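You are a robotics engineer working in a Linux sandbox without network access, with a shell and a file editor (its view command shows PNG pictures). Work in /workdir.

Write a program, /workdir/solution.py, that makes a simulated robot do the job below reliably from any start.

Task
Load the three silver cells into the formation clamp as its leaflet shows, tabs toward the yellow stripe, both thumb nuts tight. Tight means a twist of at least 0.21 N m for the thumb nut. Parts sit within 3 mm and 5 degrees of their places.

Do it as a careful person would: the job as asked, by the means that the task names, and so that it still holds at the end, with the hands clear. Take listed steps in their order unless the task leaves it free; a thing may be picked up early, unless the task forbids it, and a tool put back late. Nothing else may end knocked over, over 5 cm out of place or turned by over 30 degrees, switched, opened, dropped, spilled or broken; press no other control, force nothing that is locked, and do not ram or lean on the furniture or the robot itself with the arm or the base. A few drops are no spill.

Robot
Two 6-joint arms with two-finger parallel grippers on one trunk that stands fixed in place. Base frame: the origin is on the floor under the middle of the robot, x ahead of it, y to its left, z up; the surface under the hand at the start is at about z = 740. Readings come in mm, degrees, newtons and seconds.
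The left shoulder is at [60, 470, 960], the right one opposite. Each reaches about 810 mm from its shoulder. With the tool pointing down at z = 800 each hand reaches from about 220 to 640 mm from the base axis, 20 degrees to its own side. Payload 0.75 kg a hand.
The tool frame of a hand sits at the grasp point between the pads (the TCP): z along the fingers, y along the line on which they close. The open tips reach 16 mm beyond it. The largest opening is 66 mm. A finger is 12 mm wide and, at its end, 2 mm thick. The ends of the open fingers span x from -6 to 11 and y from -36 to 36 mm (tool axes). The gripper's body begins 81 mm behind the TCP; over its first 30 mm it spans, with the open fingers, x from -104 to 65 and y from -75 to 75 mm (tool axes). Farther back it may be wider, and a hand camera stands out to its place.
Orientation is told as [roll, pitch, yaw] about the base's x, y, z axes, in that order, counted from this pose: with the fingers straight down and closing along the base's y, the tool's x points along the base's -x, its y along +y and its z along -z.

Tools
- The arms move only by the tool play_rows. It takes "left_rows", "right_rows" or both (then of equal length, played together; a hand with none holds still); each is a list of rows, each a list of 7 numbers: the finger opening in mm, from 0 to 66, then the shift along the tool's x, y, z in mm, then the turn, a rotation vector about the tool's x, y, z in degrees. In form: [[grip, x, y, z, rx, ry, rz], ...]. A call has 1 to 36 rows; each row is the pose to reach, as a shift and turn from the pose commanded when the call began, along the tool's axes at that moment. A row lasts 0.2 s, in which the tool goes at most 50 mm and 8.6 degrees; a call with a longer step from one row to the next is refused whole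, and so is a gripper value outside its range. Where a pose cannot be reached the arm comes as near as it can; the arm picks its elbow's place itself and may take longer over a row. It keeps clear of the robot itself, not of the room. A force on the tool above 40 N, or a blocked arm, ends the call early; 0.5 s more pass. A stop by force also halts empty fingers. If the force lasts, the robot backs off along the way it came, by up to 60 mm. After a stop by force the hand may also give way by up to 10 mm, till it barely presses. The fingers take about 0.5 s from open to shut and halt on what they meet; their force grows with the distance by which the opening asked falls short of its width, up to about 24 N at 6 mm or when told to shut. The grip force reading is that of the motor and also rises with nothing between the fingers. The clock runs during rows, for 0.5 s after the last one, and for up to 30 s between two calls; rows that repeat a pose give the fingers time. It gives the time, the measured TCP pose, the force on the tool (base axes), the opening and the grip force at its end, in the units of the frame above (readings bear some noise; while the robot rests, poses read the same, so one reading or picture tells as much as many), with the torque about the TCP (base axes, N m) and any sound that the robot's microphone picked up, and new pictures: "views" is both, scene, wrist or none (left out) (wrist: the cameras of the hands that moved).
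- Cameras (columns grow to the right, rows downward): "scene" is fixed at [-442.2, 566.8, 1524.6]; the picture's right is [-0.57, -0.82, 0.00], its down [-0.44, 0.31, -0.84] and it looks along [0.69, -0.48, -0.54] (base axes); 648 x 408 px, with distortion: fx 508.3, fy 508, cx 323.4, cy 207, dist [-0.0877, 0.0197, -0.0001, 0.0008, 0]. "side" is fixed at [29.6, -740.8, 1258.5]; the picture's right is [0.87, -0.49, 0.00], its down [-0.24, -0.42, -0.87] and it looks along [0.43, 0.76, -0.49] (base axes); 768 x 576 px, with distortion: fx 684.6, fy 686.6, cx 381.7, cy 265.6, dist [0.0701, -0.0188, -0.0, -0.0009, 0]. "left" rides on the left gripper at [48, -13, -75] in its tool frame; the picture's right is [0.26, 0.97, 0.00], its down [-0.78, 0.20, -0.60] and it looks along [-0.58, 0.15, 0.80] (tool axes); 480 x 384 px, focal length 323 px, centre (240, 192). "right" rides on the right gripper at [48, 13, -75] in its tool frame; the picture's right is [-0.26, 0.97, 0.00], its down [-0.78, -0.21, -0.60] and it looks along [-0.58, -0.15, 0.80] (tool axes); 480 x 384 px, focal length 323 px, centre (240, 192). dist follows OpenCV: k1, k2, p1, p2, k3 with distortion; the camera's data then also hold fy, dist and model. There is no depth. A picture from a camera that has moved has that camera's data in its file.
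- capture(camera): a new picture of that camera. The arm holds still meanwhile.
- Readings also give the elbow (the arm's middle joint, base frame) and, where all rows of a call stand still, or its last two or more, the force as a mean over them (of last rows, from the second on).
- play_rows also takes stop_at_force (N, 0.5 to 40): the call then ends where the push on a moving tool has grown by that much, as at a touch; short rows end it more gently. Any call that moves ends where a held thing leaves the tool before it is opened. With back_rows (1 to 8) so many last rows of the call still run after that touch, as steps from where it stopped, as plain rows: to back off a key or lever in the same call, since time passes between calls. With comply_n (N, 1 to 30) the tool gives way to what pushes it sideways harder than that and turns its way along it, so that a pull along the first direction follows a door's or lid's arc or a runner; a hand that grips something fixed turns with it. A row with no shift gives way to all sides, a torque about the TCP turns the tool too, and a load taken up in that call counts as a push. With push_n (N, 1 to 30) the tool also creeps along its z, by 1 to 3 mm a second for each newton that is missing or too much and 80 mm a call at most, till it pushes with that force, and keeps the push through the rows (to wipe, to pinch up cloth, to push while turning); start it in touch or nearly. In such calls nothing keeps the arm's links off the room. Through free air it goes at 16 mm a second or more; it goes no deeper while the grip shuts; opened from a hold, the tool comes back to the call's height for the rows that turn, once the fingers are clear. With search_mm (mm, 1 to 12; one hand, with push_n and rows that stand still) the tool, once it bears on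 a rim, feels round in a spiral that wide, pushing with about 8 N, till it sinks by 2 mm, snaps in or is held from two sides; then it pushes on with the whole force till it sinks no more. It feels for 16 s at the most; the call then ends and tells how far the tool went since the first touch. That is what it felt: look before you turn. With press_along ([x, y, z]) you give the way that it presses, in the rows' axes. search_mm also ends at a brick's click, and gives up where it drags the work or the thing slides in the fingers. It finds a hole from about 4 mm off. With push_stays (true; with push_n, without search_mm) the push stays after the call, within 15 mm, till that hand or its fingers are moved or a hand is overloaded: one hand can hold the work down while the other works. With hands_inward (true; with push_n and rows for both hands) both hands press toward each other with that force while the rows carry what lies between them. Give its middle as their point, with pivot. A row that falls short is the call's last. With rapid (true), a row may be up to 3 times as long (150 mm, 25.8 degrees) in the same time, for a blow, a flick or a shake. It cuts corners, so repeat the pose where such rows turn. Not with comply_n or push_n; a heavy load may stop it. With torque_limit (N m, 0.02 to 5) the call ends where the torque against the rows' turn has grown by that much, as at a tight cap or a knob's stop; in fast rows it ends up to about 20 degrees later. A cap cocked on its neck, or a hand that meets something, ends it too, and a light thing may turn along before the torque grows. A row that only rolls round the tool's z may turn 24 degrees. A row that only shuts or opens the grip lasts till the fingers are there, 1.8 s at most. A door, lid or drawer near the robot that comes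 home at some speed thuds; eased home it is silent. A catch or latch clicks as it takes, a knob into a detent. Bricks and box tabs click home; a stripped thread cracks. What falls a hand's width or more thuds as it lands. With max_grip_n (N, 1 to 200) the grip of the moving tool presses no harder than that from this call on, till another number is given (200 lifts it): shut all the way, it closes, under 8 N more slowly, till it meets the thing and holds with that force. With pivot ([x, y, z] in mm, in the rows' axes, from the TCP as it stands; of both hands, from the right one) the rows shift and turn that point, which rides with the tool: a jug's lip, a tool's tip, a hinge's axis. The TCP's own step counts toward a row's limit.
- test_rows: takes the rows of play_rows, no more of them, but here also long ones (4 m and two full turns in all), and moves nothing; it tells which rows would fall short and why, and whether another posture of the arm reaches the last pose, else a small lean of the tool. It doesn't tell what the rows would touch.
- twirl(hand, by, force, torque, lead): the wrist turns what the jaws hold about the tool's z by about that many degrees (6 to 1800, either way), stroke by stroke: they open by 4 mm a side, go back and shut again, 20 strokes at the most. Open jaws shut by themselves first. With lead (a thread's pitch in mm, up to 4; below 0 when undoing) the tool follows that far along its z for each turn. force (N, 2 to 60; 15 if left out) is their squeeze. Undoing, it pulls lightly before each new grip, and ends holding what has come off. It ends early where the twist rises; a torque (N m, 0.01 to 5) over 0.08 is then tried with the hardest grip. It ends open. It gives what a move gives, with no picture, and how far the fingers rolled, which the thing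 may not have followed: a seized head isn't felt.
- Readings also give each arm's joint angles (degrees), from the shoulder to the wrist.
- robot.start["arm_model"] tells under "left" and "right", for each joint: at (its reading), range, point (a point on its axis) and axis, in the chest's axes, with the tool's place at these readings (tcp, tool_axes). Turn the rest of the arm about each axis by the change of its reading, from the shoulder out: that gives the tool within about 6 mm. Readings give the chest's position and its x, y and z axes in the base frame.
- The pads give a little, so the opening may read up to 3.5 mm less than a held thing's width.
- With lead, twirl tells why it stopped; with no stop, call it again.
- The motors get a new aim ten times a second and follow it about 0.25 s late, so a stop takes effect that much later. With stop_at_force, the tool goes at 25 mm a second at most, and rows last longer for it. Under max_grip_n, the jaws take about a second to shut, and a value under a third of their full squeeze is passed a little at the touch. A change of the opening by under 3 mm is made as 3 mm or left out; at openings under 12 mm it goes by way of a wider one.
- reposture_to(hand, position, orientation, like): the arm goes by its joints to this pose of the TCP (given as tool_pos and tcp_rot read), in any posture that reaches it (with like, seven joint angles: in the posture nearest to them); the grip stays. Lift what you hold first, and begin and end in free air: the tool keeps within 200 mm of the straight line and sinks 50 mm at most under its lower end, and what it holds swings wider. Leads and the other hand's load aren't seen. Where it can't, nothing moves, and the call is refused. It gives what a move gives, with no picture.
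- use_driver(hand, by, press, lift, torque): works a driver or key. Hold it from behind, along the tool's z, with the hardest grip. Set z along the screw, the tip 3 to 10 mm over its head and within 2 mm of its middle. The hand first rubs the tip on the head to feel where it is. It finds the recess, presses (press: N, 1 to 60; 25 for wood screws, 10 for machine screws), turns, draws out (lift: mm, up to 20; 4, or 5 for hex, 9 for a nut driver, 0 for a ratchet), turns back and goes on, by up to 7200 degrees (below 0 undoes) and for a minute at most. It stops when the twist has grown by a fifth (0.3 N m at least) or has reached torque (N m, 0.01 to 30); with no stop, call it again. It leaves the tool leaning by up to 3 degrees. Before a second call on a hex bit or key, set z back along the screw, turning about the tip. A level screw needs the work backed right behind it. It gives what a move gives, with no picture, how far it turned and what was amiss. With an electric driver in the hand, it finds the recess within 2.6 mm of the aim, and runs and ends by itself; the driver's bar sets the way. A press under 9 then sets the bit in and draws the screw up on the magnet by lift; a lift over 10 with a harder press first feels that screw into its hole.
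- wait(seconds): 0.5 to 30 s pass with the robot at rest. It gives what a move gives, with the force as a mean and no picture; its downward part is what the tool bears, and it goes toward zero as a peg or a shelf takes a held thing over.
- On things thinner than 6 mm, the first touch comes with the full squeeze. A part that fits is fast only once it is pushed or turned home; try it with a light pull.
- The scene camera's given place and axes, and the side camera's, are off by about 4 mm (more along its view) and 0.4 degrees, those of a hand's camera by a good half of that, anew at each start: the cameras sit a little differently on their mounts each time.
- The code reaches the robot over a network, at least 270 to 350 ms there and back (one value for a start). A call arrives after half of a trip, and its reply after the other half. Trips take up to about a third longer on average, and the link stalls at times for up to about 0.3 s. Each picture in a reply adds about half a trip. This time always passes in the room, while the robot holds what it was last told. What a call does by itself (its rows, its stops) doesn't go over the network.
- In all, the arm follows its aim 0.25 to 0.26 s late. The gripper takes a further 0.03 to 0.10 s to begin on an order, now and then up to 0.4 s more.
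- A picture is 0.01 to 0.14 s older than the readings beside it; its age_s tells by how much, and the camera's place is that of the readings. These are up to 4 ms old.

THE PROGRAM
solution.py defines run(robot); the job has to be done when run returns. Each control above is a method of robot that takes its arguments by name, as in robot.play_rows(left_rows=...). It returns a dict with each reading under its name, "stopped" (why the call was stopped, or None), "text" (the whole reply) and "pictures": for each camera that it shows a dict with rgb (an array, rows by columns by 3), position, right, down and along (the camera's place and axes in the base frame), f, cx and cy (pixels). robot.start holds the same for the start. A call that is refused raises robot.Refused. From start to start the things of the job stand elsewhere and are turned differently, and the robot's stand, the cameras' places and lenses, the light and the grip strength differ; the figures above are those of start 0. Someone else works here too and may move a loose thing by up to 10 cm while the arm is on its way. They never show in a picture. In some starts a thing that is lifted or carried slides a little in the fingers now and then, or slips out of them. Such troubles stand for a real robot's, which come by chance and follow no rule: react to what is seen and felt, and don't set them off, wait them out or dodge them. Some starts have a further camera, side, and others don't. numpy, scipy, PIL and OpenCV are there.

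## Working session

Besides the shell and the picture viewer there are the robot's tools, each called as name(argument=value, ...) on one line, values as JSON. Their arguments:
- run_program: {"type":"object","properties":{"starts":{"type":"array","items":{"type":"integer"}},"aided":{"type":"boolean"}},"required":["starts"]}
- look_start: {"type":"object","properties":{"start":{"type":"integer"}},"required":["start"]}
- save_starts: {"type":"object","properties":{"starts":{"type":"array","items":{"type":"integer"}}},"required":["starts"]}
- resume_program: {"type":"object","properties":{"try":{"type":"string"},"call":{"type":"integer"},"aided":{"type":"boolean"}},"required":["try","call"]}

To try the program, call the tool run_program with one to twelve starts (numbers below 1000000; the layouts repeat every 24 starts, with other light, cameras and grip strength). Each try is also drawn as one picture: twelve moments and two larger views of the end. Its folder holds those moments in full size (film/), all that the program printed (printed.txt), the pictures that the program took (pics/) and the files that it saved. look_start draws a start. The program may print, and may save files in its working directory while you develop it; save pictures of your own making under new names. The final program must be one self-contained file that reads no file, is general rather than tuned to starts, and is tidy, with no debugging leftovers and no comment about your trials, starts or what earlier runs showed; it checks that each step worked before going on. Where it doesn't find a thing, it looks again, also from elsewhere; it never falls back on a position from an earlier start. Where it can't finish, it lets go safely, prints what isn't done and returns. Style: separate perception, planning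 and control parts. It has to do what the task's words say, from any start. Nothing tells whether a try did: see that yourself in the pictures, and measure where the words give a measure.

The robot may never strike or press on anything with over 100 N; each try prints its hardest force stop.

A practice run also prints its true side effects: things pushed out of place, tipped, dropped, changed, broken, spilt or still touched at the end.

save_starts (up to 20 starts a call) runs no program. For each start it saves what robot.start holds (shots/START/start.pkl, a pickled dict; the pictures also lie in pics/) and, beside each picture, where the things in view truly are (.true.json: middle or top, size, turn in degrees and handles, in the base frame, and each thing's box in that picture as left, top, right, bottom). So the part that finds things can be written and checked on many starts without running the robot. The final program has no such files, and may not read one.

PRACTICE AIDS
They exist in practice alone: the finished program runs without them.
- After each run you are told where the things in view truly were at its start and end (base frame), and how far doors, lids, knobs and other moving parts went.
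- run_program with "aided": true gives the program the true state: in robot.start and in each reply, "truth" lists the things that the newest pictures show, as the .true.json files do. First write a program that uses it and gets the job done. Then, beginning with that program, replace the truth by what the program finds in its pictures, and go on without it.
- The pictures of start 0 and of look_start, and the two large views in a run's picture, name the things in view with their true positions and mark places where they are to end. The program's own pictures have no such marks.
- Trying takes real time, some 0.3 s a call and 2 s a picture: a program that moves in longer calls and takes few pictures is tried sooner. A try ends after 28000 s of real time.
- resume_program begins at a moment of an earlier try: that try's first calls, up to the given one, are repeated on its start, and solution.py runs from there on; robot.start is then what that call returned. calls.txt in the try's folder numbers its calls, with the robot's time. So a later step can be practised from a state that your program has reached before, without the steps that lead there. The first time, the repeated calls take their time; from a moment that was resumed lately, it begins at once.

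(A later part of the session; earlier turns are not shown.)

```bash
cd /workdir && ls && wc -l src/*.py dev/*.py && cat build.sh && cat src/a_geometry.py src/b_models.py
```

```text
build.sh
dev
dump.py
pics
runs
shots
solution.py
src
start0
  105 src/a_geometry.py
  274 src/b_models.py
  270 src/c_vision.py
  131 src/c_xsearch.py
   81 src/d_calibration.py
   82 src/e_scene.py
   72 src/f_kinematics.py
   65 src/g_planner.py
  126 src/h_arm.py
   70 src/i_worker.py
   56 dev/devlog.py
   20 dev/exp1.py
   18 dev/exp2.py
   31 dev/exp3.py
   35 dev/exp4.py
   18 dev/exp5.py
    3 dev/exp6.py
   28 dev/geo.py
   25 dev/kin0.py
   31 dev/lib0.py
   24 dev/mont.py
   10 dev/shapes0.py
   43 dev/t1.py
   31 dev/t10.py
   16 dev/t2.py
   11 dev/t3.py
   13 dev/t4.py
   32 dev/t5.py
   28 dev/t6.py
   50 dev/t7.py
   29 dev/t7b.py
   14 dev/t8.py
   11 dev/t9.py
   14 dev/t_kit.py
   13 dev/trk0.py
   14 dev/u1.py
   11 dev/u2.py
 1905 total
#!/bin/bash
# usage: build.sh [dev files...]
cd /workdir; cat src/*.py "$@" > solution.py; python3 -c "
import ast;ast.parse(open('/workdir/solution.py').read())"
from dataclasses import dataclass

import cv2
import numpy as np
from scipy.spatial.transform import Rotation

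# ======================================================================
# Geometry (millimetres; poses are 4 x 4 matrices)
# ======================================================================

UP = np.array([0.0, 0.0, 1.0])
FINGERS_DOWN = np.diag([-1.0, 1.0, -1.0])


def pose(position=(0, 0, 0), axes=np.eye(3)):
    out = np.zeros(np.broadcast_shapes(np.shape(position)[:-1], np.shape(axes)[:-2]) + (4, 4))
    out[..., :3, :3], out[..., :3, 3], out[..., 3, 3] = axes, position, 1
    return out


def inverse(frame):
    return np.linalg.inv(frame)


def apply(frame, points):
    return np.asarray(points, float) @ frame[:3, :3].T + frame[:3, 3]


def unit(vector):
    vector = np.asarray(vector, float)
    return vector / (np.linalg.norm(vector, axis=-1, keepdims=True) + 1e-12)


def rotation(vector):
    """Rotation matrices of rotation vectors in radians."""
    matrices = Rotation.from_rotvec(np.array(vector, float).reshape(-1, 3)).as_matrix()
    return matrices.reshape(np.shape(vector)[:-1] + (3, 3))


def rotation_vector(matrix):
    return Rotation.from_matrix(matrix).as_rotvec()


def turn(axis, degrees):
    return rotation(unit(axis) * np.radians(degrees)[..., None])


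def orthonormal(matrix):
    left, _, right = np.linalg.svd(matrix)
    return left @ right


def swing(source, target):
    """Smallest rotation that takes one direction to another."""
    axis = np.cross(source, target)
    return rotation(unit(axis) * np.arctan2(np.linalg.norm(axis), np.dot(source, target)))


def angle_between(first, second):
    return np.degrees(np.arccos(np.clip(np.dot(unit(first), unit(second)), -1, 1)))


def flat_pose(x, y, z, yaw=0.0):
    return pose((x, y, z), turn(UP, yaw))


def yaw_of(frame):
    return np.degrees(np.arctan2(frame[1, 0] - frame[0, 1], frame[0, 0] + frame[1, 1]))


def tilt_of(frame):
    return angle_between(frame[:3, 2], UP)


def raised(frame, height):
    return pose((0, 0, height)) @ frame


def nudged(frame, step):
    """The frame shifted by step[:3] and turned about its origin by step[3:], in outer axes."""
    return pose(frame[:3, 3] + step[:3], rotation(step[3:]) @ frame[:3, :3])


def difference(frame, reference):
    """The step for which nudged(reference, step) is the frame."""
    return np.r_[frame[:3, 3] - reference[:3, 3],
                 rotation_vector(frame[:3, :3] @ reference[:3, :3].T)]


def gap(frame, reference):
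    """Distance in mm and angle in degrees between two frames."""
    step = difference(frame, reference)
    return np.linalg.norm(step[:3]), np.degrees(np.linalg.norm(step[3:]))


def shortened(vector, length):
    return vector * min(1.0, length / (np.linalg.norm(vector) + 1e-9))


def information(shift, degrees):
    """Inverse covariance of a pose from its spreads along and about the three axes."""
    spread = np.r_[np.broadcast_to(shift, 3), np.radians(np.broadcast_to(degrees, 3))]
    return np.diag(1 / spread ** 2)


# ======================================================================
# Shapes of the kit. A part's frame is the one it has in the clamp: x away
# from the stripe, y along the posts' line, the origin under its middle.
# ======================================================================


def rectangle(x0, x1, y0, y1):
    return np.array([(x0, y0), (x1, y0), (x1, y1), (x0, y1)], float)


def circle(x, y, radius, corners=32):
    angles = np.arange(corners) * 2 * np.pi / corners
    return np.c_[x + radius * np.cos(angles), y + radius * np.sin(angles)]


def rounded(corners, radius):
    """A right-angled outline with its corners rounded."""
    corners, out = np.array(corners, float), []
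    for before, here, after in zip(np.roll(corners, 1, 0), corners, np.roll(corners, -1, 0)):
        back, ahead = unit(before - here), unit(after - here)
        out += [here + radius * (back * (1 - np.sin(a)) + ahead * (1 - np.cos(a)))
                for a in np.linspace(0, np.pi / 2, 4)]
    return np.array(out)


def along_outline(outline, spacing):
    """Evenly spaced points of a closed outline, with the normals to their right."""
    steps = np.roll(outline, -1, 0) - outline
    ends = np.cumsum(np.linalg.norm(steps, axis=1))
    count = max(12, int(ends[-1] / spacing))
    marks = (np.arange(count) + 0.5) * ends[-1] / count
    side = np.searchsorted(ends, marks)
    heading = unit(steps[side])
    points = np.roll(outline, -1, 0)[side] - heading * (ends[side] - marks)[:, None]
    return points, np.c_[heading[:, 1], -heading[:, 0]]


class Prism:
    """An anticlockwise outline, with holes, between two heights.

    edges says what the camera can follow: "silhouette", "top" (the upper rim alone),
    "flanks" (the two sides of a cylinder), "round" (silhouette and flanks) or "none".
    """

    def __init__(self, outline, low, high, paint=None, edges="silhouette", holes=(), spacing=2.5):
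        self.outline, self.holes = np.array(outline, float), list(holes)
        self.low, self.high, self.paint, self.edges = low, high, paint, edges
        rings = [along_outline(self.outline, spacing)]
        rings += [along_outline(hole[::-1], 1.5) for hole in self.holes]
        self.rim, self.normals = (np.vstack(column) for column in zip(*rings))
        self.corner = self.outline.min(0) - 2
        size = np.ptp(self.outline, axis=0) + 4
        self.grain = max(0.25, size.max() / 700)
        self.plan = np.zeros((size / self.grain).astype(int)[::-1] + 1, np.uint8)
        for ring, value in [(self.outline, 1)] + [(hole, 0) for hole in self.holes]:
            cells = np.round((ring - self.corner) / self.grain * 16).astype(np.int32)
            cv2.fillPoly(self.plan, [cells], value, shift=4)
        self.depth = (cv2.distanceTransform(self.plan, cv2.DIST_L2, 5)
                      - cv2.distanceTransform(1 - self.plan, cv2.DIST_L2, 5)) * self.grain

    def depth_at(self, points):
        """How far inside the outline the points lie in plan; below zero outside it."""
        cells = (points[..., :2] - self.corner) / self.grain
        inside = np.clip(cells, 0, np.array(self.plan.shape[::-1]) - 1)
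        index = np.round(inside).astype(int)
        return (self.depth[index[..., 1], index[..., 0]]
                - np.linalg.norm(cells - inside, axis=-1) * self.grain)

    def distance(self, points):
        """Distance of points from the solid; below zero inside it."""
        beside = -self.depth_at(points)
        beyond = np.maximum(self.low - points[..., 2], points[..., 2] - self.high)
        return (np.hypot(np.maximum(beside, 0), np.maximum(beyond, 0))
                + np.minimum(np.maximum(beside, beyond), 0))

    def hides(self, eye, points, margin):
        """Which points the solid, widened by the margin, hides from the eye."""
        rays = points - eye
        rays[np.abs(rays) < 1e-6] = 1e-6
        lower = np.r_[self.outline.min(0) - max(margin, 0), self.low + 0.2]
        upper = np.r_[self.outline.max(0) + max(margin, 0), self.high - 0.2]
        first, second = (lower - eye) / rays, (upper - eye) / rays
        enter = np.maximum(np.minimum(first, second).max(1), 0)
        leave = np.minimum(np.maximum(first, second).min(1), 1)
        hit = enter < leave
        if hit.any():
            stations = enter[hit, None] + (leave - enter)[hit, None] * np.linspace(0, 1, 7)
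            hit[hit] = (self.depth_at(eye + stations[..., None] * rays[hit, None]) > -margin).any(1)
        return hit

    def visible_edges(self, eye):
        """Points, tangents and outward directions of the edges that show from the eye."""
        pieces = [np.zeros((3, 0, 3))]
        if self.edges in ("silhouette", "top", "round"):
            near, far = self.high, self.low
            if eye[2] < (self.low + self.high) / 2:
                near, far = far, near
            facing = ((eye[:2] - self.rim) * self.normals).sum(1) > 0
            facing &= self.edges != "top"
            outward = np.c_[self.normals, np.zeros(len(self.rim))]
            pieces.append([np.c_[self.rim, np.where(facing, far, near)],
                           np.cross(UP, outward), outward])
        if self.edges in ("flanks", "round"):
            middle = self.outline.mean(0)
            radius = np.linalg.norm(self.outline[0] - middle)
            toward = eye[:2] - middle
            spread = np.arccos(min(1.0, radius / (np.linalg.norm(toward) + 1e-9)))
            heights = np.arange(self.low + 1, self.high - 0.5, 2.0)
            for side in (-spread, spread) if spread > 0.6 else ():
                angle = np.arctan2(toward[1], toward[0]) + side
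                outward = np.tile([np.cos(angle), np.sin(angle), 0], (len(heights), 1))
                pieces.append([np.c_[middle + radius * outward[:, :2], heights],
                               np.tile(UP, (len(heights), 1)), outward])
        return np.concatenate(pieces, axis=1)


# The kit's frame lies on top of the kit board, between the posts of the clamp as laid out.
BOARD_HEIGHT = 748.0
TABLE_LEVEL = -8.0
BASE_TOP = 14.0
POST_TOP = 104.0
POSTS_Y = (-70.0, 70.0)
WAIST_Y = -12.0

BOARD = Prism(rectangle(-190, 150, -320, 320), TABLE_LEVEL, 0, "board", spacing=6)
BASE = Prism(rectangle(-62, 34, -95, 95), 0, BASE_TOP, "steel", "top")
STRIPE = Prism(rectangle(-61, -52, -90, 90), BASE_TOP, BASE_TOP + 0.01, "yellow", "top")
POSTS = [Prism(circle(0, y, radius), low, high, None, "flanks")
         for y in POSTS_Y for radius, low, high in ((3.5, BASE_TOP, 90), (4, 90, POST_TOP - 1))]
RESTS = [Prism(rectangle(x - 20, x + 20, y - 3, y + 3), 0, 8, None, "none")
         for x in (-120, -12, 96) for y in (-213, -137)]

BORES = [circle(0, y, 4.5) for y in POSTS_Y]
TRAY_OUTLINE = rounded([
    (-16, -86), (16, -86), (16, -57), (26, -57), (26, -27), (16.5, -27), (16.5, 3), (26, 3),
    (26, 57), (16, 57), (16, 86), (-16, 86), (-16, 57), (-50, 57), (-50, 3), (-16.5, 3),
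    (-16.5, -27), (-26, -27), (-26, -57), (-16, -57)], 3)
FENCES = [(-13, 13, -53, -50), (-37, 13, 50, 53), (-22, -19, -47, -31), (19, 22, -47, -31),
          (19, 22, 25, 46), (-39, -26, 7, 10), (-47, -44, 28, 35)]
CELL_OUTLINE = rounded([(-18, -49), (18, -49), (18, 49), (-43, 49), (-43, 11), (-18, 11)], 1.5)

SHAPES = {
    "board": [BOARD] + RESTS,
    "base": [BASE, STRIPE] + POSTS,
    "carrier": [Prism(TRAY_OUTLINE, 0, 8, "orange", holes=BORES)]
    + [Prism(rectangle(*fence), 8, 11, None, "none") for fence in FENCES],
    "cell": [Prism(CELL_OUTLINE, 1.8, 2.8, "steel", spacing=2)]
    + [Prism(rectangle(-56, -43, y - 3.5, y + 3.5), 1.7, 2.3, None, "none") for y in (20, 41.5)],
    "plate": [Prism(TRAY_OUTLINE, 0, 8, "blue", holes=BORES)],
    "spring": [Prism(circle(0, 0, 8.6), 1, 24, "yellow", "round", spacing=1.2)],
    "bar": [Prism(rectangle(-12, 12, -86, 86), 0, 8, "black", holes=BORES)],
    "nut": [Prism(circle(0, 0, 15), 5, 14, "yellow", "round", spacing=1.2),
            Prism(circle(0, 0, 8), 0, 5, "yellow", "round", spacing=1.5)],
}


@dataclass(frozen=True)
class Kind:
    """How many there are of a part and how it is held.

    The pads close along x on the point grip, with the tips that much deeper.
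    """
    count: int
    height: float
    width: float
    grip: tuple
    depth: float
    squeeze: float = 200
    round: bool = False


KINDS = {
    "carrier": Kind(3, 8, 33, (0, WAIST_Y, 5), 3),
    "cell": Kind(3, 4, 36, (0, WAIST_Y, 2), 4.5, squeeze=12),
    "plate": Kind(1, 8, 33, (0, WAIST_Y, 5), 3),
    "spring": Kind(2, 25, 17.5, (0, 0, 14), 5, round=True),
    "bar": Kind(1, 8, 24, (0, 0, 5), 3),
    "nut": Kind(2, 14, 30, (0, 0, 9.5), 5, round=True),
}


def surface_points(solids, spacing):
    """Points spread over the solids' faces."""
    out = []
    for solid in solids:
        low, high = solid.outline.min(0), solid.outline.max(0)
        grid = np.mgrid[low[0]:high[0]:spacing, low[1]:high[1]:spacing].reshape(2, -1).T
        grid = grid[solid.depth_at(grid) > 0.5]
        rim = along_outline(solid.outline, spacing)[0]
        out += [np.insert(grid, 2, z, 1) for z in (solid.low, solid.high)]
        for z in np.linspace(solid.low, solid.high, 2 + int((solid.high - solid.low) / spacing)):
            out.append(np.insert(rim, 2, z, 1))
    return np.vstack(out)


SKINS = {kind: surface_points(solids, 1.3) for kind, solids in SHAPES.items()}


@dataclass(eq=False)
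class Thing:
    """A rigid thing, where it is believed to be, and how firmly (None: for certain)."""
    kind: str
    pose: np.ndarray
    firmness: np.ndarray = None
    placed: bool = False
    expected: int = 0
    matched: int = 0

    @property
    def solids(self):
        return SHAPES[self.kind]

    @property
    def agreement(self):
        return self.matched / max(self.expected, 1)


# The hand, in tool axes. Across a finger, y is counted outward from its pad.
FULL_OPENING = 66.0
PINCH = np.array([3.5, 0.0, 16.1])
FINGER_SECTIONS = np.array([  # z, x from, x to, y from, y to
    (-81, -20.0, 20.0, 4.0, 29.0), (-58, -27.4, 27.0, 7.1, 29.0), (-46, -23.2, 27.0, 6.0, 25.0),
    (-36, -19.7, 18.3, 5.0, 25.5), (-20, -14.1, 15.6, 3.4, 18.3), (16.1, -1.4, 8.4, 0.0, 2.3)])
FINGER_EDGES = np.array([[(-19.4, 4.9, -35), (-1.4, 0, 16.1)], [(-1.4, 0, 16.1), (8.4, 0, 16.1)],
                         [(8.4, 2.3, 16.1), (11.6, 9.3, 0)]])
HAND_BOXES = np.array([  # lower and upper corners
    [(-22, -75, -110), (22, 75, -80)], [(20, -25, -97), (65, 25, -72)],
    [(-104, -24, -140), (-54, 24, -92)], [(-60, -24, -140), (0, 24, -110)],
    [(-30, -35, -230), (30, 35, -105)]], float)


def finger_corners(opening, side):
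    """The four corners of each section of one finger."""
    return np.array([[(x, side * (opening / 2 + y), z) for x in (x0, x1) for y in (y0, y1)]
                     for z, x0, x1, y0, y1 in FINGER_SECTIONS])


class Relief:
    """The height of the work area, cell by cell."""
    GRAIN = 2.0
    CORNER = np.array([-360.0, -700.0])
    SIZE = np.array([400, 700])

    def __init__(self, things, ground=TABLE_LEVEL):
        self.heights = np.zeros(self.SIZE, np.float32) + ground
        for thing in things:
            points = apply(thing.pose, SKINS[thing.kind])
            np.maximum.at(self.heights, self.cells(points), points[:, 2])
        self.spread = {0: self.heights}

    @classmethod
    def grid(cls, height):
        """The middles of all cells, at one height."""
        cells = np.indices(cls.SIZE).transpose(1, 2, 0)
        return np.insert(cls.CORNER + (cells + 0.5) * cls.GRAIN, 2, height, 2)

    def cells(self, points):
        cells = np.clip(((points[..., :2] - self.CORNER) / self.GRAIN).astype(int), 0, self.SIZE - 1)
        return cells[..., 0], cells[..., 1]

    def under(self, points, radius=0):
        """The greatest height within that radius of each point."""
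        if radius not in self.spread:
            width = 2 * round(radius / self.GRAIN) + 1
            disc = cv2.getStructuringElement(cv2.MORPH_ELLIPSE, (width, width))
            self.spread[radius] = cv2.dilate(self.heights, disc)
        return self.spread[radius][self.cells(points)]

    def laid(self, kind, frame):
        """The pose in which a part, let down from that pose, comes to bear on something."""
        points = apply(frame, SKINS[kind])
        return raised(frame, np.percentile(self.under(points) - points[:, 2], 97))
```

```bash
cd /workdir && cat src/c_vision.py src/c_xsearch.py
```

```text
# ======================================================================
# Perception: pictures, edges and pose fits
# ======================================================================

EDGE_TRUST = {None: 0.5, "steel": 0.5}
MODEL_ERROR = 0.3


def ramp(values, zero, one):
    return np.clip((values - zero) / (one - zero), 0, 1)


def widened(mask, radius):
    disc = cv2.getStructuringElement(cv2.MORPH_ELLIPSE, (2 * radius + 1,) * 2)
    return cv2.dilate(mask.astype(np.uint8), disc) > 0


def sample(image, places):
    places = places.astype(np.float32)
    return cv2.remap(image.astype(np.float32, copy=False), places[..., 0], places[..., 1],
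                     cv2.INTER_LINEAR, borderMode=cv2.BORDER_REPLICATE)


class View:
    """One picture of a hand camera, with its colours told relative to the kit board's."""

    def __init__(self, picture, camera, board_colour, covered):
        self.rgb = picture["rgb"].astype(np.float32)
        self.focal = picture["f"]
        self.centre = np.array([picture["cx"], picture["cy"]]) - 0.5
        self.camera, self.covered = camera, covered
        logs = np.log(cv2.GaussianBlur(self.rgb, (0, 0), 0.7) + 6) - np.log(board_colour + 6)
        self.red, self.blue = logs[..., 0] - logs[..., 1], logs[..., 2] - logs[..., 1]
        self.light = logs.max(2)
        self.paints = {}

    def paint(self, name):
        """For each pixel, how well it agrees with a paint, from 0 to 1."""
        if name not in self.paints:
            self.paints[name] = self.match_paint(name).astype(np.float32)
        return self.paints[name]

    def match_paint(self, name):
        red, blue, light = self.red, self.blue, self.light
        lit = ramp(light, -2.0, -1.5)
        if name == "orange":
            return ramp(red, 0.08, 0.36) * ramp(blue + 1.6 * red, -0.25, 0.0)
        if name == "blue":
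            return ramp(blue - red, 0.85, 1.15) * lit
        if name == "yellow":
            return ramp(blue, -0.15, -0.6) * ramp(blue + 1.6 * red, 0.0, -0.25)
        if name == "black":
            return np.clip(0.3 - light, 0, 2.5) / 0.9 * ramp(np.hypot(red, blue), 0.5, 0.3)
        warmth = cv2.GaussianBlur(red - blue, (0, 0), 0.8)
        if name == "steel":
            return np.clip(0.05 - warmth, 0, 0.2) / 0.09 * ramp(warmth, -0.45, -0.3) * lit
        return ramp(warmth, -0.55, -0.15) * ramp(warmth, 0.5, 0.25) * lit

    def project(self, points):
        local = apply(inverse(self.camera), points)
        return local[..., :2] / np.maximum(local[..., 2:], 1.0) * self.focal + self.centre

    def rays(self, pixels):
        slopes = (pixels - self.centre) / self.focal
        return np.concatenate([slopes, np.ones_like(slopes[..., :1])], -1) @ self.camera[:3, :3].T

    def on_plane(self, pixels, height):
        rays, eye = self.rays(pixels), self.camera[:3, 3]
        return eye + rays * (height - eye[2]) / np.minimum(rays[..., 2:], -0.05)

    def shows(self, pixels, border=3):
        """Which pixels lie in the picture and clear of the fingers."""
        size = np.array(self.covered.shape[::-1])
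        index = np.clip(np.round(pixels), 0, size - 1).astype(int)
        inside = ((pixels >= border) & (pixels <= size - 1 - border)).all(-1)
        return inside & ~self.covered[index[..., 1], index[..., 0]]

    def silhouette(self, things):
        """The pixels that the things take up, the kit board aside."""
        mask = np.zeros(self.covered.shape, np.uint8)
        for thing in things:
            for solid in thing.solids:
                if solid is BOARD:
                    continue
                low, high = (self.project(apply(thing.pose, np.insert(solid.outline, 2, z, 1)))
                             for z in (solid.low, solid.high))
                low, high = (np.clip(16 * ring, -1e5, 1e5).astype(np.int32) for ring in (low, high))
                sides = np.stack([low, high, np.roll(high, 1, 0), np.roll(low, 1, 0)], 1)
                for polygon in [low, high, *sides]:
                    cv2.fillPoly(mask, [polygon], 1, shift=4)
        return mask > 0


def hidden(points, eye, things, owner=None):
    """Which points the things hide from the eye; the owner is the thing they lie on."""
    out = np.zeros(len(points), bool)
    for thing in things:
        into = inverse(thing.pose)
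        local, local_eye = apply(into, points), apply(into, eye)
        for solid in thing.solids:
            out |= solid.hides(local_eye, local, -0.7 if thing is owner else 0.7)
    return out


def edge_offsets(view, pixels, normals, paint, reach):
    """Where, along each normal, the paint ends (px); NaN where it doesn't within reach."""
    steps = np.arange(-reach - 4, reach + 4.1, 0.5)
    across = np.c_[-normals[:, 1], normals[:, 0]]
    lines = pixels[:, None] + steps[:, None] * normals[:, None]
    strips = [lines + side * across[:, None] for side in (-1, 0, 1)]
    colours = np.mean([sample(view.rgb, strip) for strip in strips], 0)
    change = np.zeros(lines.shape[:2])
    change[:, 1:-1] = np.linalg.norm(colours[:, 2:] - colours[:, :-2], axis=2)
    if paint:
        match = np.mean([sample(view.paint(paint), strip) for strip in strips], 0)
        total = np.cumsum(match, 1)
        drop = (total[:, 7:-9] - total[:, 2:-14] - total[:, 13:-3] + total[:, 8:-8]) / 5
    else:
        drop = change[:, 8:-8] / 30
    clear = view.shows(lines, 0)
    clear = clear[:, 8:-8] & clear[:, 3:-13] & clear[:, 13:-3]
    merit = np.minimum(drop, 1) * clear * np.exp(-0.5 * (steps[8:-8] / reach) ** 2)
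    best, rows = merit.argmax(1), np.arange(len(pixels))
    found = (drop[rows, best] > 0.35) & clear[rows, best]
    near = np.arange(-3, 4)
    window = change[rows[:, None], best[:, None] + 8 + near]
    peak = best + 8 + near[(window * np.exp(-0.5 * (near / 3.0) ** 2)).argmax(1)]
    around = change[rows[:, None], peak[:, None] + np.arange(-2, 3)]
    weights = np.maximum(around - 0.5 * around.max(1, keepdims=True), 1e-6)
    offsets = steps[peak] + 0.5 * (weights @ np.arange(-2, 3)) / weights.sum(1)
    return np.where(found, offsets, np.nan)


def match_edges(view, thing, scenery, reach):
    """The thing's visible edge points, their normals in the picture and where each was found."""
    eye, rows = view.camera[:3, 3], []
    for solid in thing.solids:
        if solid.edges == "none":
            continue
        local, tangents, outward = solid.visible_edges(apply(inverse(thing.pose), eye))
        points = apply(thing.pose, local)
        pixels = view.project(points)
        keep = view.shows(pixels) & (apply(inverse(view.camera), points)[:, 2] > 20)
        if keep.any():
            keep[keep] = ~hidden(points[keep], eye, scenery, thing)
        if not keep.any():
            continue
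        local, pixels = local[keep], pixels[keep]
        heading = view.project(apply(thing.pose, local + tangents[keep])) - pixels
        normals = unit(np.c_[heading[:, 1], -heading[:, 0]])
        away = view.project(apply(thing.pose, local + outward[keep])) - pixels
        normals *= np.sign((normals * away).sum(1))[:, None]
        offsets = edge_offsets(view, pixels, normals, solid.paint, reach)
        weight = np.clip(np.linalg.norm(heading, axis=1), 0.2, 1.0) * EDGE_TRUST.get(solid.paint, 1)
        targets = (normals * pixels).sum(1) + offsets
        thing.expected += len(local)
        rows.append(np.c_[local, normals, targets, weight][np.isfinite(offsets)])
    return np.vstack(rows) if rows else np.zeros((0, 7))


def edge_equations(view, thing, matches):
    """Misfits in px, and their slopes against a nudge of the thing and of the camera."""
    points, normals = apply(thing.pose, matches[:, :3]), matches[:, 3:5]
    local = apply(inverse(view.camera), points)
    slopes = local[:, :2] / local[:, 2:]
    misfit = (normals * (slopes * view.focal + view.centre)).sum(1) - matches[:, 5]
    pull = np.c_[normals, -(normals * slopes).sum(1)] * view.focal / local[:, 2:]
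    pull = pull @ view.camera[:3, :3].T
    by_thing = np.c_[pull, np.cross(points - thing.pose[:3, 3], pull)]
    by_camera = -np.c_[pull, np.cross(points - view.camera[:3, 3], pull)]
    return misfit, by_thing, by_camera


def fit_poses(views, things, scenery, camera_firmness=None, reaches=(8, 4, 2.5)):
    """Moves the things, as far as their firmness allows, onto the edges in the views.

    With a camera_firmness, the camera of the only view moves too. Returns the covariance of
    the camera's pose followed by those of the things.
    """
    def frames():
        return [views[0].camera] + [thing.pose for thing in things]

    priors = frames()
    firmness = [camera_firmness] + [thing.firmness for thing in things]
    for reach in reaches:
        for thing in things:
            thing.expected = 0
        matches = [(view, n, match_edges(view, thing, scenery, reach))
                   for view in views for n, thing in enumerate(things, 1)]
        for tolerance in (reach, 0.6 * reach, 0.4 * reach):
            normal, gradient = np.zeros((6 * len(priors),) * 2), np.zeros(6 * len(priors))
            for n, (frame, firm) in enumerate(zip(frames(), firmness)):
                block = slice(6 * n, 6 * n + 6)
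                normal[block, block] = information(1e-4, 1e-4) if firm is None else firm
                gradient[block] = normal[block, block] @ difference(frame, priors[n])
            for thing in things:
                thing.matched = 0
            for view, n, match in matches:
                misfit, by_thing, by_camera = edge_equations(view, things[n - 1], match)
                blur = np.hypot(1, MODEL_ERROR * np.linalg.norm(by_thing[:, :3], axis=1))
                weight = match[:, 6] / (blur * (1 + (misfit / (tolerance * blur)) ** 2)) ** 2
                slopes, index = np.c_[by_camera, by_thing], np.r_[0:6, 6 * n:6 * n + 6]
                normal[np.ix_(index, index)] += slopes.T @ (slopes * weight[:, None])
                gradient[index] += slopes.T @ (misfit * weight)
                things[n - 1].matched += int((np.abs(misfit) < 1.25 * blur).sum())
            step = -np.linalg.solve(normal, gradient).reshape(-1, 6)
            if camera_firmness is not None:
                views[0].camera = nudged(views[0].camera, step[0])
            for thing, move in zip(things, step[1:]):
                if thing.firmness is not None:
                    thing.pose = nudged(thing.pose, move)
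    covariance = np.linalg.inv(normal)
    return [covariance[n:n + 6, n:n + 6] for n in range(0, len(normal), 6)]


def board_colour(picture):
    """The kit board's colour in a picture that shows much of it."""
    rgb = cv2.blur(picture["rgb"], (5, 5)).reshape(-1, 3).astype(float)
    logs = np.log(rgb + 6)
    tint = np.c_[logs[:, 0] - logs[:, 1], logs[:, 2] - logs[:, 1]]
    chosen = (np.abs(tint - (0.05, -0.1)).max(1) < 0.2) & (rgb[:, 1] > 70)
    for radius in (0.08, 0.05, 0.03, 0.03):
        if not chosen.any():
            return None
        middle = np.median(tint[chosen], 0)
        chosen = (np.linalg.norm(tint - middle, axis=1) < radius) & (rgb[:, 1] > 70)
    return np.median(rgb[chosen], 0) if chosen.mean() > 0.02 else None


def finger_cover(picture, mount, opening, margin=4):
    """The pixels that the fingers take up."""
    cover = np.zeros(picture["rgb"].shape[:2], np.uint8)
    for side in (-1, 1):
        local = apply(inverse(mount), finger_corners(opening, side)[1:])
        pixels = local[..., :2] / np.maximum(local[..., 2:], 2) * picture["f"]
        pixels += (picture["cx"], picture["cy"])
        for pair in zip(pixels, pixels[1:]):
            cv2.fillConvexPoly(cover, cv2.convexHull(np.vstack(pair).astype(np.int32)), 1)
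    return widened(cover, margin)


def mount_from_fingers(shots, mount, colour):
    """The camera's place on the hand, from the fingers' outlines in (picture, opening) pairs."""
    views = [View(picture, mount, colour, np.zeros(picture["rgb"].shape[:2], bool))
             for picture, _ in shots]
    shift = np.zeros(3)
    for reach in (20, 14, 8, 4, 2.5):
        slopes, misfits = [], []
        for view, (_, opening), side in ((v, s, side) for v, s in zip(views, shots) for side in (-1, 1)):
            view.camera = pose(shift) @ mount
            inside = view.project(np.array([0, side * (opening / 2 + 4), -5]))
            for start, end in (FINGER_EDGES + (0, opening / 2, 0)) * (1, side, 1):
                points = start + np.linspace(0.12, 0.88, 14)[:, None] * (end - start)
                pixels = view.project(points)
                normal = unit((pixels[-1] - pixels[0])[::-1] * (1, -1))
                normals = np.tile(normal * np.sign(normal @ (pixels[0] - inside)), (14, 1))
                offsets = edge_offsets(view, pixels, normals, "black", reach)
                rows = np.c_[points, normals, (normals * pixels).sum(1) + offsets]
                misfit, _, by_camera = edge_equations(view, Thing("", np.eye(4)),
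                                                      rows[np.isfinite(offsets)])
                slopes.append(by_camera[:, :3])
                misfits.append(misfit)
        slopes, misfits, step = np.vstack(slopes), np.hstack(misfits), np.zeros(3)
        for tolerance in (reach, 0.5 * reach, 0.3 * reach):
            weighted = slopes.T / (1 + ((misfits + slopes @ step) / tolerance) ** 2) ** 2
            step = -np.linalg.solve(weighted @ slopes + np.eye(3), weighted @ misfits + shift)
        shift += step
    return pose(shift) @ mount


# ======================================================================
# Perception: finding things whose place is not known
# ======================================================================

FLAT = information((12, 12, 0.3), (0.3, 0.3, 20))
ASKEW = information((12, 12, 4), (15, 15, 20))


def plan_evidence(views, paint, grid, known):
    """Seen from above, for or against a paint at each grid point: from -1 to 1, 0 if unseen."""
    total, weights = 0, 1e-12
    for view in views:
        pixels = view.project(grid)
        weight = view.shows(pixels) * (sample(view.silhouette(known), pixels) < 0.5)
        weight = weight / np.sum((grid - view.camera[:3, 3]) ** 2, -1)
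        total = total + weight * (2 * np.minimum(sample(view.paint(paint), pixels), 1) - 1)
        weights = weights + weight
    return (total / weights).astype(np.float32)


def stencil(solid, yaw, grain):
    """A filter that answers 1 to a solid's outline filled with its paint and ringed by others."""
    reach = int((np.linalg.norm(solid.outline, axis=1).max() + 10) / grain)
    offsets = (np.indices((2 * reach + 1,) * 2).transpose(1, 2, 0) - reach) * grain
    depth = solid.depth_at(offsets @ turn(UP, yaw)[:2, :2])
    inside, ring = depth > 0, (depth < -2) & (depth > -10)
    return ((inside / inside.sum() - ring / ring.sum()) / 2).astype(np.float32)


def best_outline(views, solids, grid, known):
    """The score and flat pose of the best match of some solids' outlines on a grid."""
    grain = grid[1, 0, 0] - grid[0, 0, 0]
    evidence = [plan_evidence(views, solid.paint, grid + solid.high * UP, known) for solid in solids]
    best = (-np.inf, None)
    for yaw in range(0, 360, 5):
        score = np.mean([cv2.filter2D(plan, -1, stencil(solid, yaw, grain), borderType=cv2.BORDER_CONSTANT)
                         for plan, solid in zip(evidence, solids)], 0)
        if score.max() > best[0]:
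            best = score.max(), flat_pose(*grid[np.unravel_index(score.argmax(), score.shape)], yaw)
    return best


def overlap(views, thing, known):
    """How well a part's silhouettes and the patches of its paint there cover each other."""
    common = either = 0
    for view in views:
        shape = view.silhouette([thing])
        clear = widened(shape, 4) & ~view.covered & ~view.silhouette(known)
        painted = widened(view.paint(thing.solids[0].paint) > 0.5, 2)
        painted = ~widened(~painted, 2)
        common += (shape & painted & clear).sum()
        either += ((shape | painted) & clear).sum()
    return common / (either + 30)


def best_fit(views, guesses, known, ground):
    """Of (kind, pose, firmness) guesses, the part that fits the views best, with its score."""
    fitted = []
    for kind, frame, firmness in guesses:
        thing = Thing(kind, frame, firmness)
        for reaches in ((12, 6), (5, 2.5)):
            if firmness is FLAT or not thing.expected:
                thing.pose = ground.laid(kind, thing.pose)
            covariance = fit_poses(views, [thing], known + [thing], reaches=reaches)[1]
        thing.firmness = np.linalg.inv(covariance)
        score = (overlap(views, thing, known) + thing.agreement) / 2
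        fitted.append((score - 0.04 * (firmness is ASKEW), thing))
    return max(fitted, key=lambda pair: pair[0])


def find_flat_part(views, kind, known, ground):
    """A carrier, cell, plate or bar that is not among the known things, or None."""
    grid = Relief.grid(0)[50:330, 70:630]
    score, frame = best_outline(views, SHAPES[kind][:1], grid, known)
    if score < 0.3:
        return None
    score, thing = best_fit(views, [(kind, frame, FLAT), (kind, frame, ASKEW)], known, ground)
    return thing if score > 0.5 else None


def yellow_spots(views, known):
    """Where yellow patches of the size of a spring or nut lie, the most often seen first."""
    spots = []
    for view in views:
        mask = (view.paint("yellow") > 0.5) & ~view.covered & ~widened(view.silhouette(known), 2)
        _, _, stats, middles = cv2.connectedComponentsWithStats(widened(mask, 1).astype(np.uint8))
        points = view.on_plane(middles, 5)
        areas = stats[:, 4] * np.sum((points - view.camera[:3, 3]) ** 2, 1) / view.focal ** 2
        spots += list(points[(areas > 180) & (areas < 1400) & (np.abs(points[:, 0]) < 270)])
    spots, middles = np.reshape(spots, (-1, 3)), []
    while len(spots):
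        near = np.linalg.norm(spots[:, None] - spots, axis=2) < 18
        group = near[near.sum(1).argmax()]
        middles.append(spots[group].mean(0))
        spots = spots[~group]
    return middles


def find_round_part(views, spot, kinds, known, ground):
    """The spring or nut, standing or not, that lies at a spot, with its score."""
    guesses = []
    for kind in kinds:
        attitudes = [(0, 0, FLAT), (0, 0, ASKEW)]
        if kind == "spring":
            attitudes += [(yaw, 90, FLAT) for yaw in range(0, 180, 45)]
        else:
            attitudes += [(yaw, 35, ASKEW) for yaw in range(0, 360, 60)]
        guesses += [(kind, flat_pose(*spot, yaw) @ pose(axes=turn((1, 0, 0), tilt))
                     @ pose(-KINDS[kind].height / 2 * UP), firmness) for yaw, tilt, firmness in attitudes]
    return best_fit([view for view in views if view.shows(view.project(spot))], guesses, known, ground)


def foreign_heights(views, known):
    """Heights to allow for where no view shows the bare table or something known."""
    grid = Relief.grid(TABLE_LEVEL)
    depth = BOARD.depth_at(grid)
    bare = (depth > -6) | (grid[..., 0] < BOARD.outline[:, 0].min())
    for view in views:
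        pixels = view.project(grid)
        seen = view.shows(pixels)
        tint = np.stack([sample(view.red, pixels), sample(view.blue, pixels)], -1)
        rim = seen & (depth < -6) & (depth > -30)
        if rim.sum() > 500:
            bare |= seen & (np.linalg.norm(tint - np.median(tint[rim], 0), axis=-1) < 0.2)
        bare |= seen & (sample(widened(view.silhouette(known), 3), pixels) > 0.5)
    foreign = widened(~widened(bare, 3), 3).astype(np.uint8)
    inward = cv2.distanceTransform(foreign, cv2.DIST_L2, 5) * Relief.GRAIN
    behind = grid[..., 0] > BOARD.outline[:, 0].max() + 50
    return TABLE_LEVEL + np.minimum(1.5 * inward, np.where(behind, 270, 100))
```

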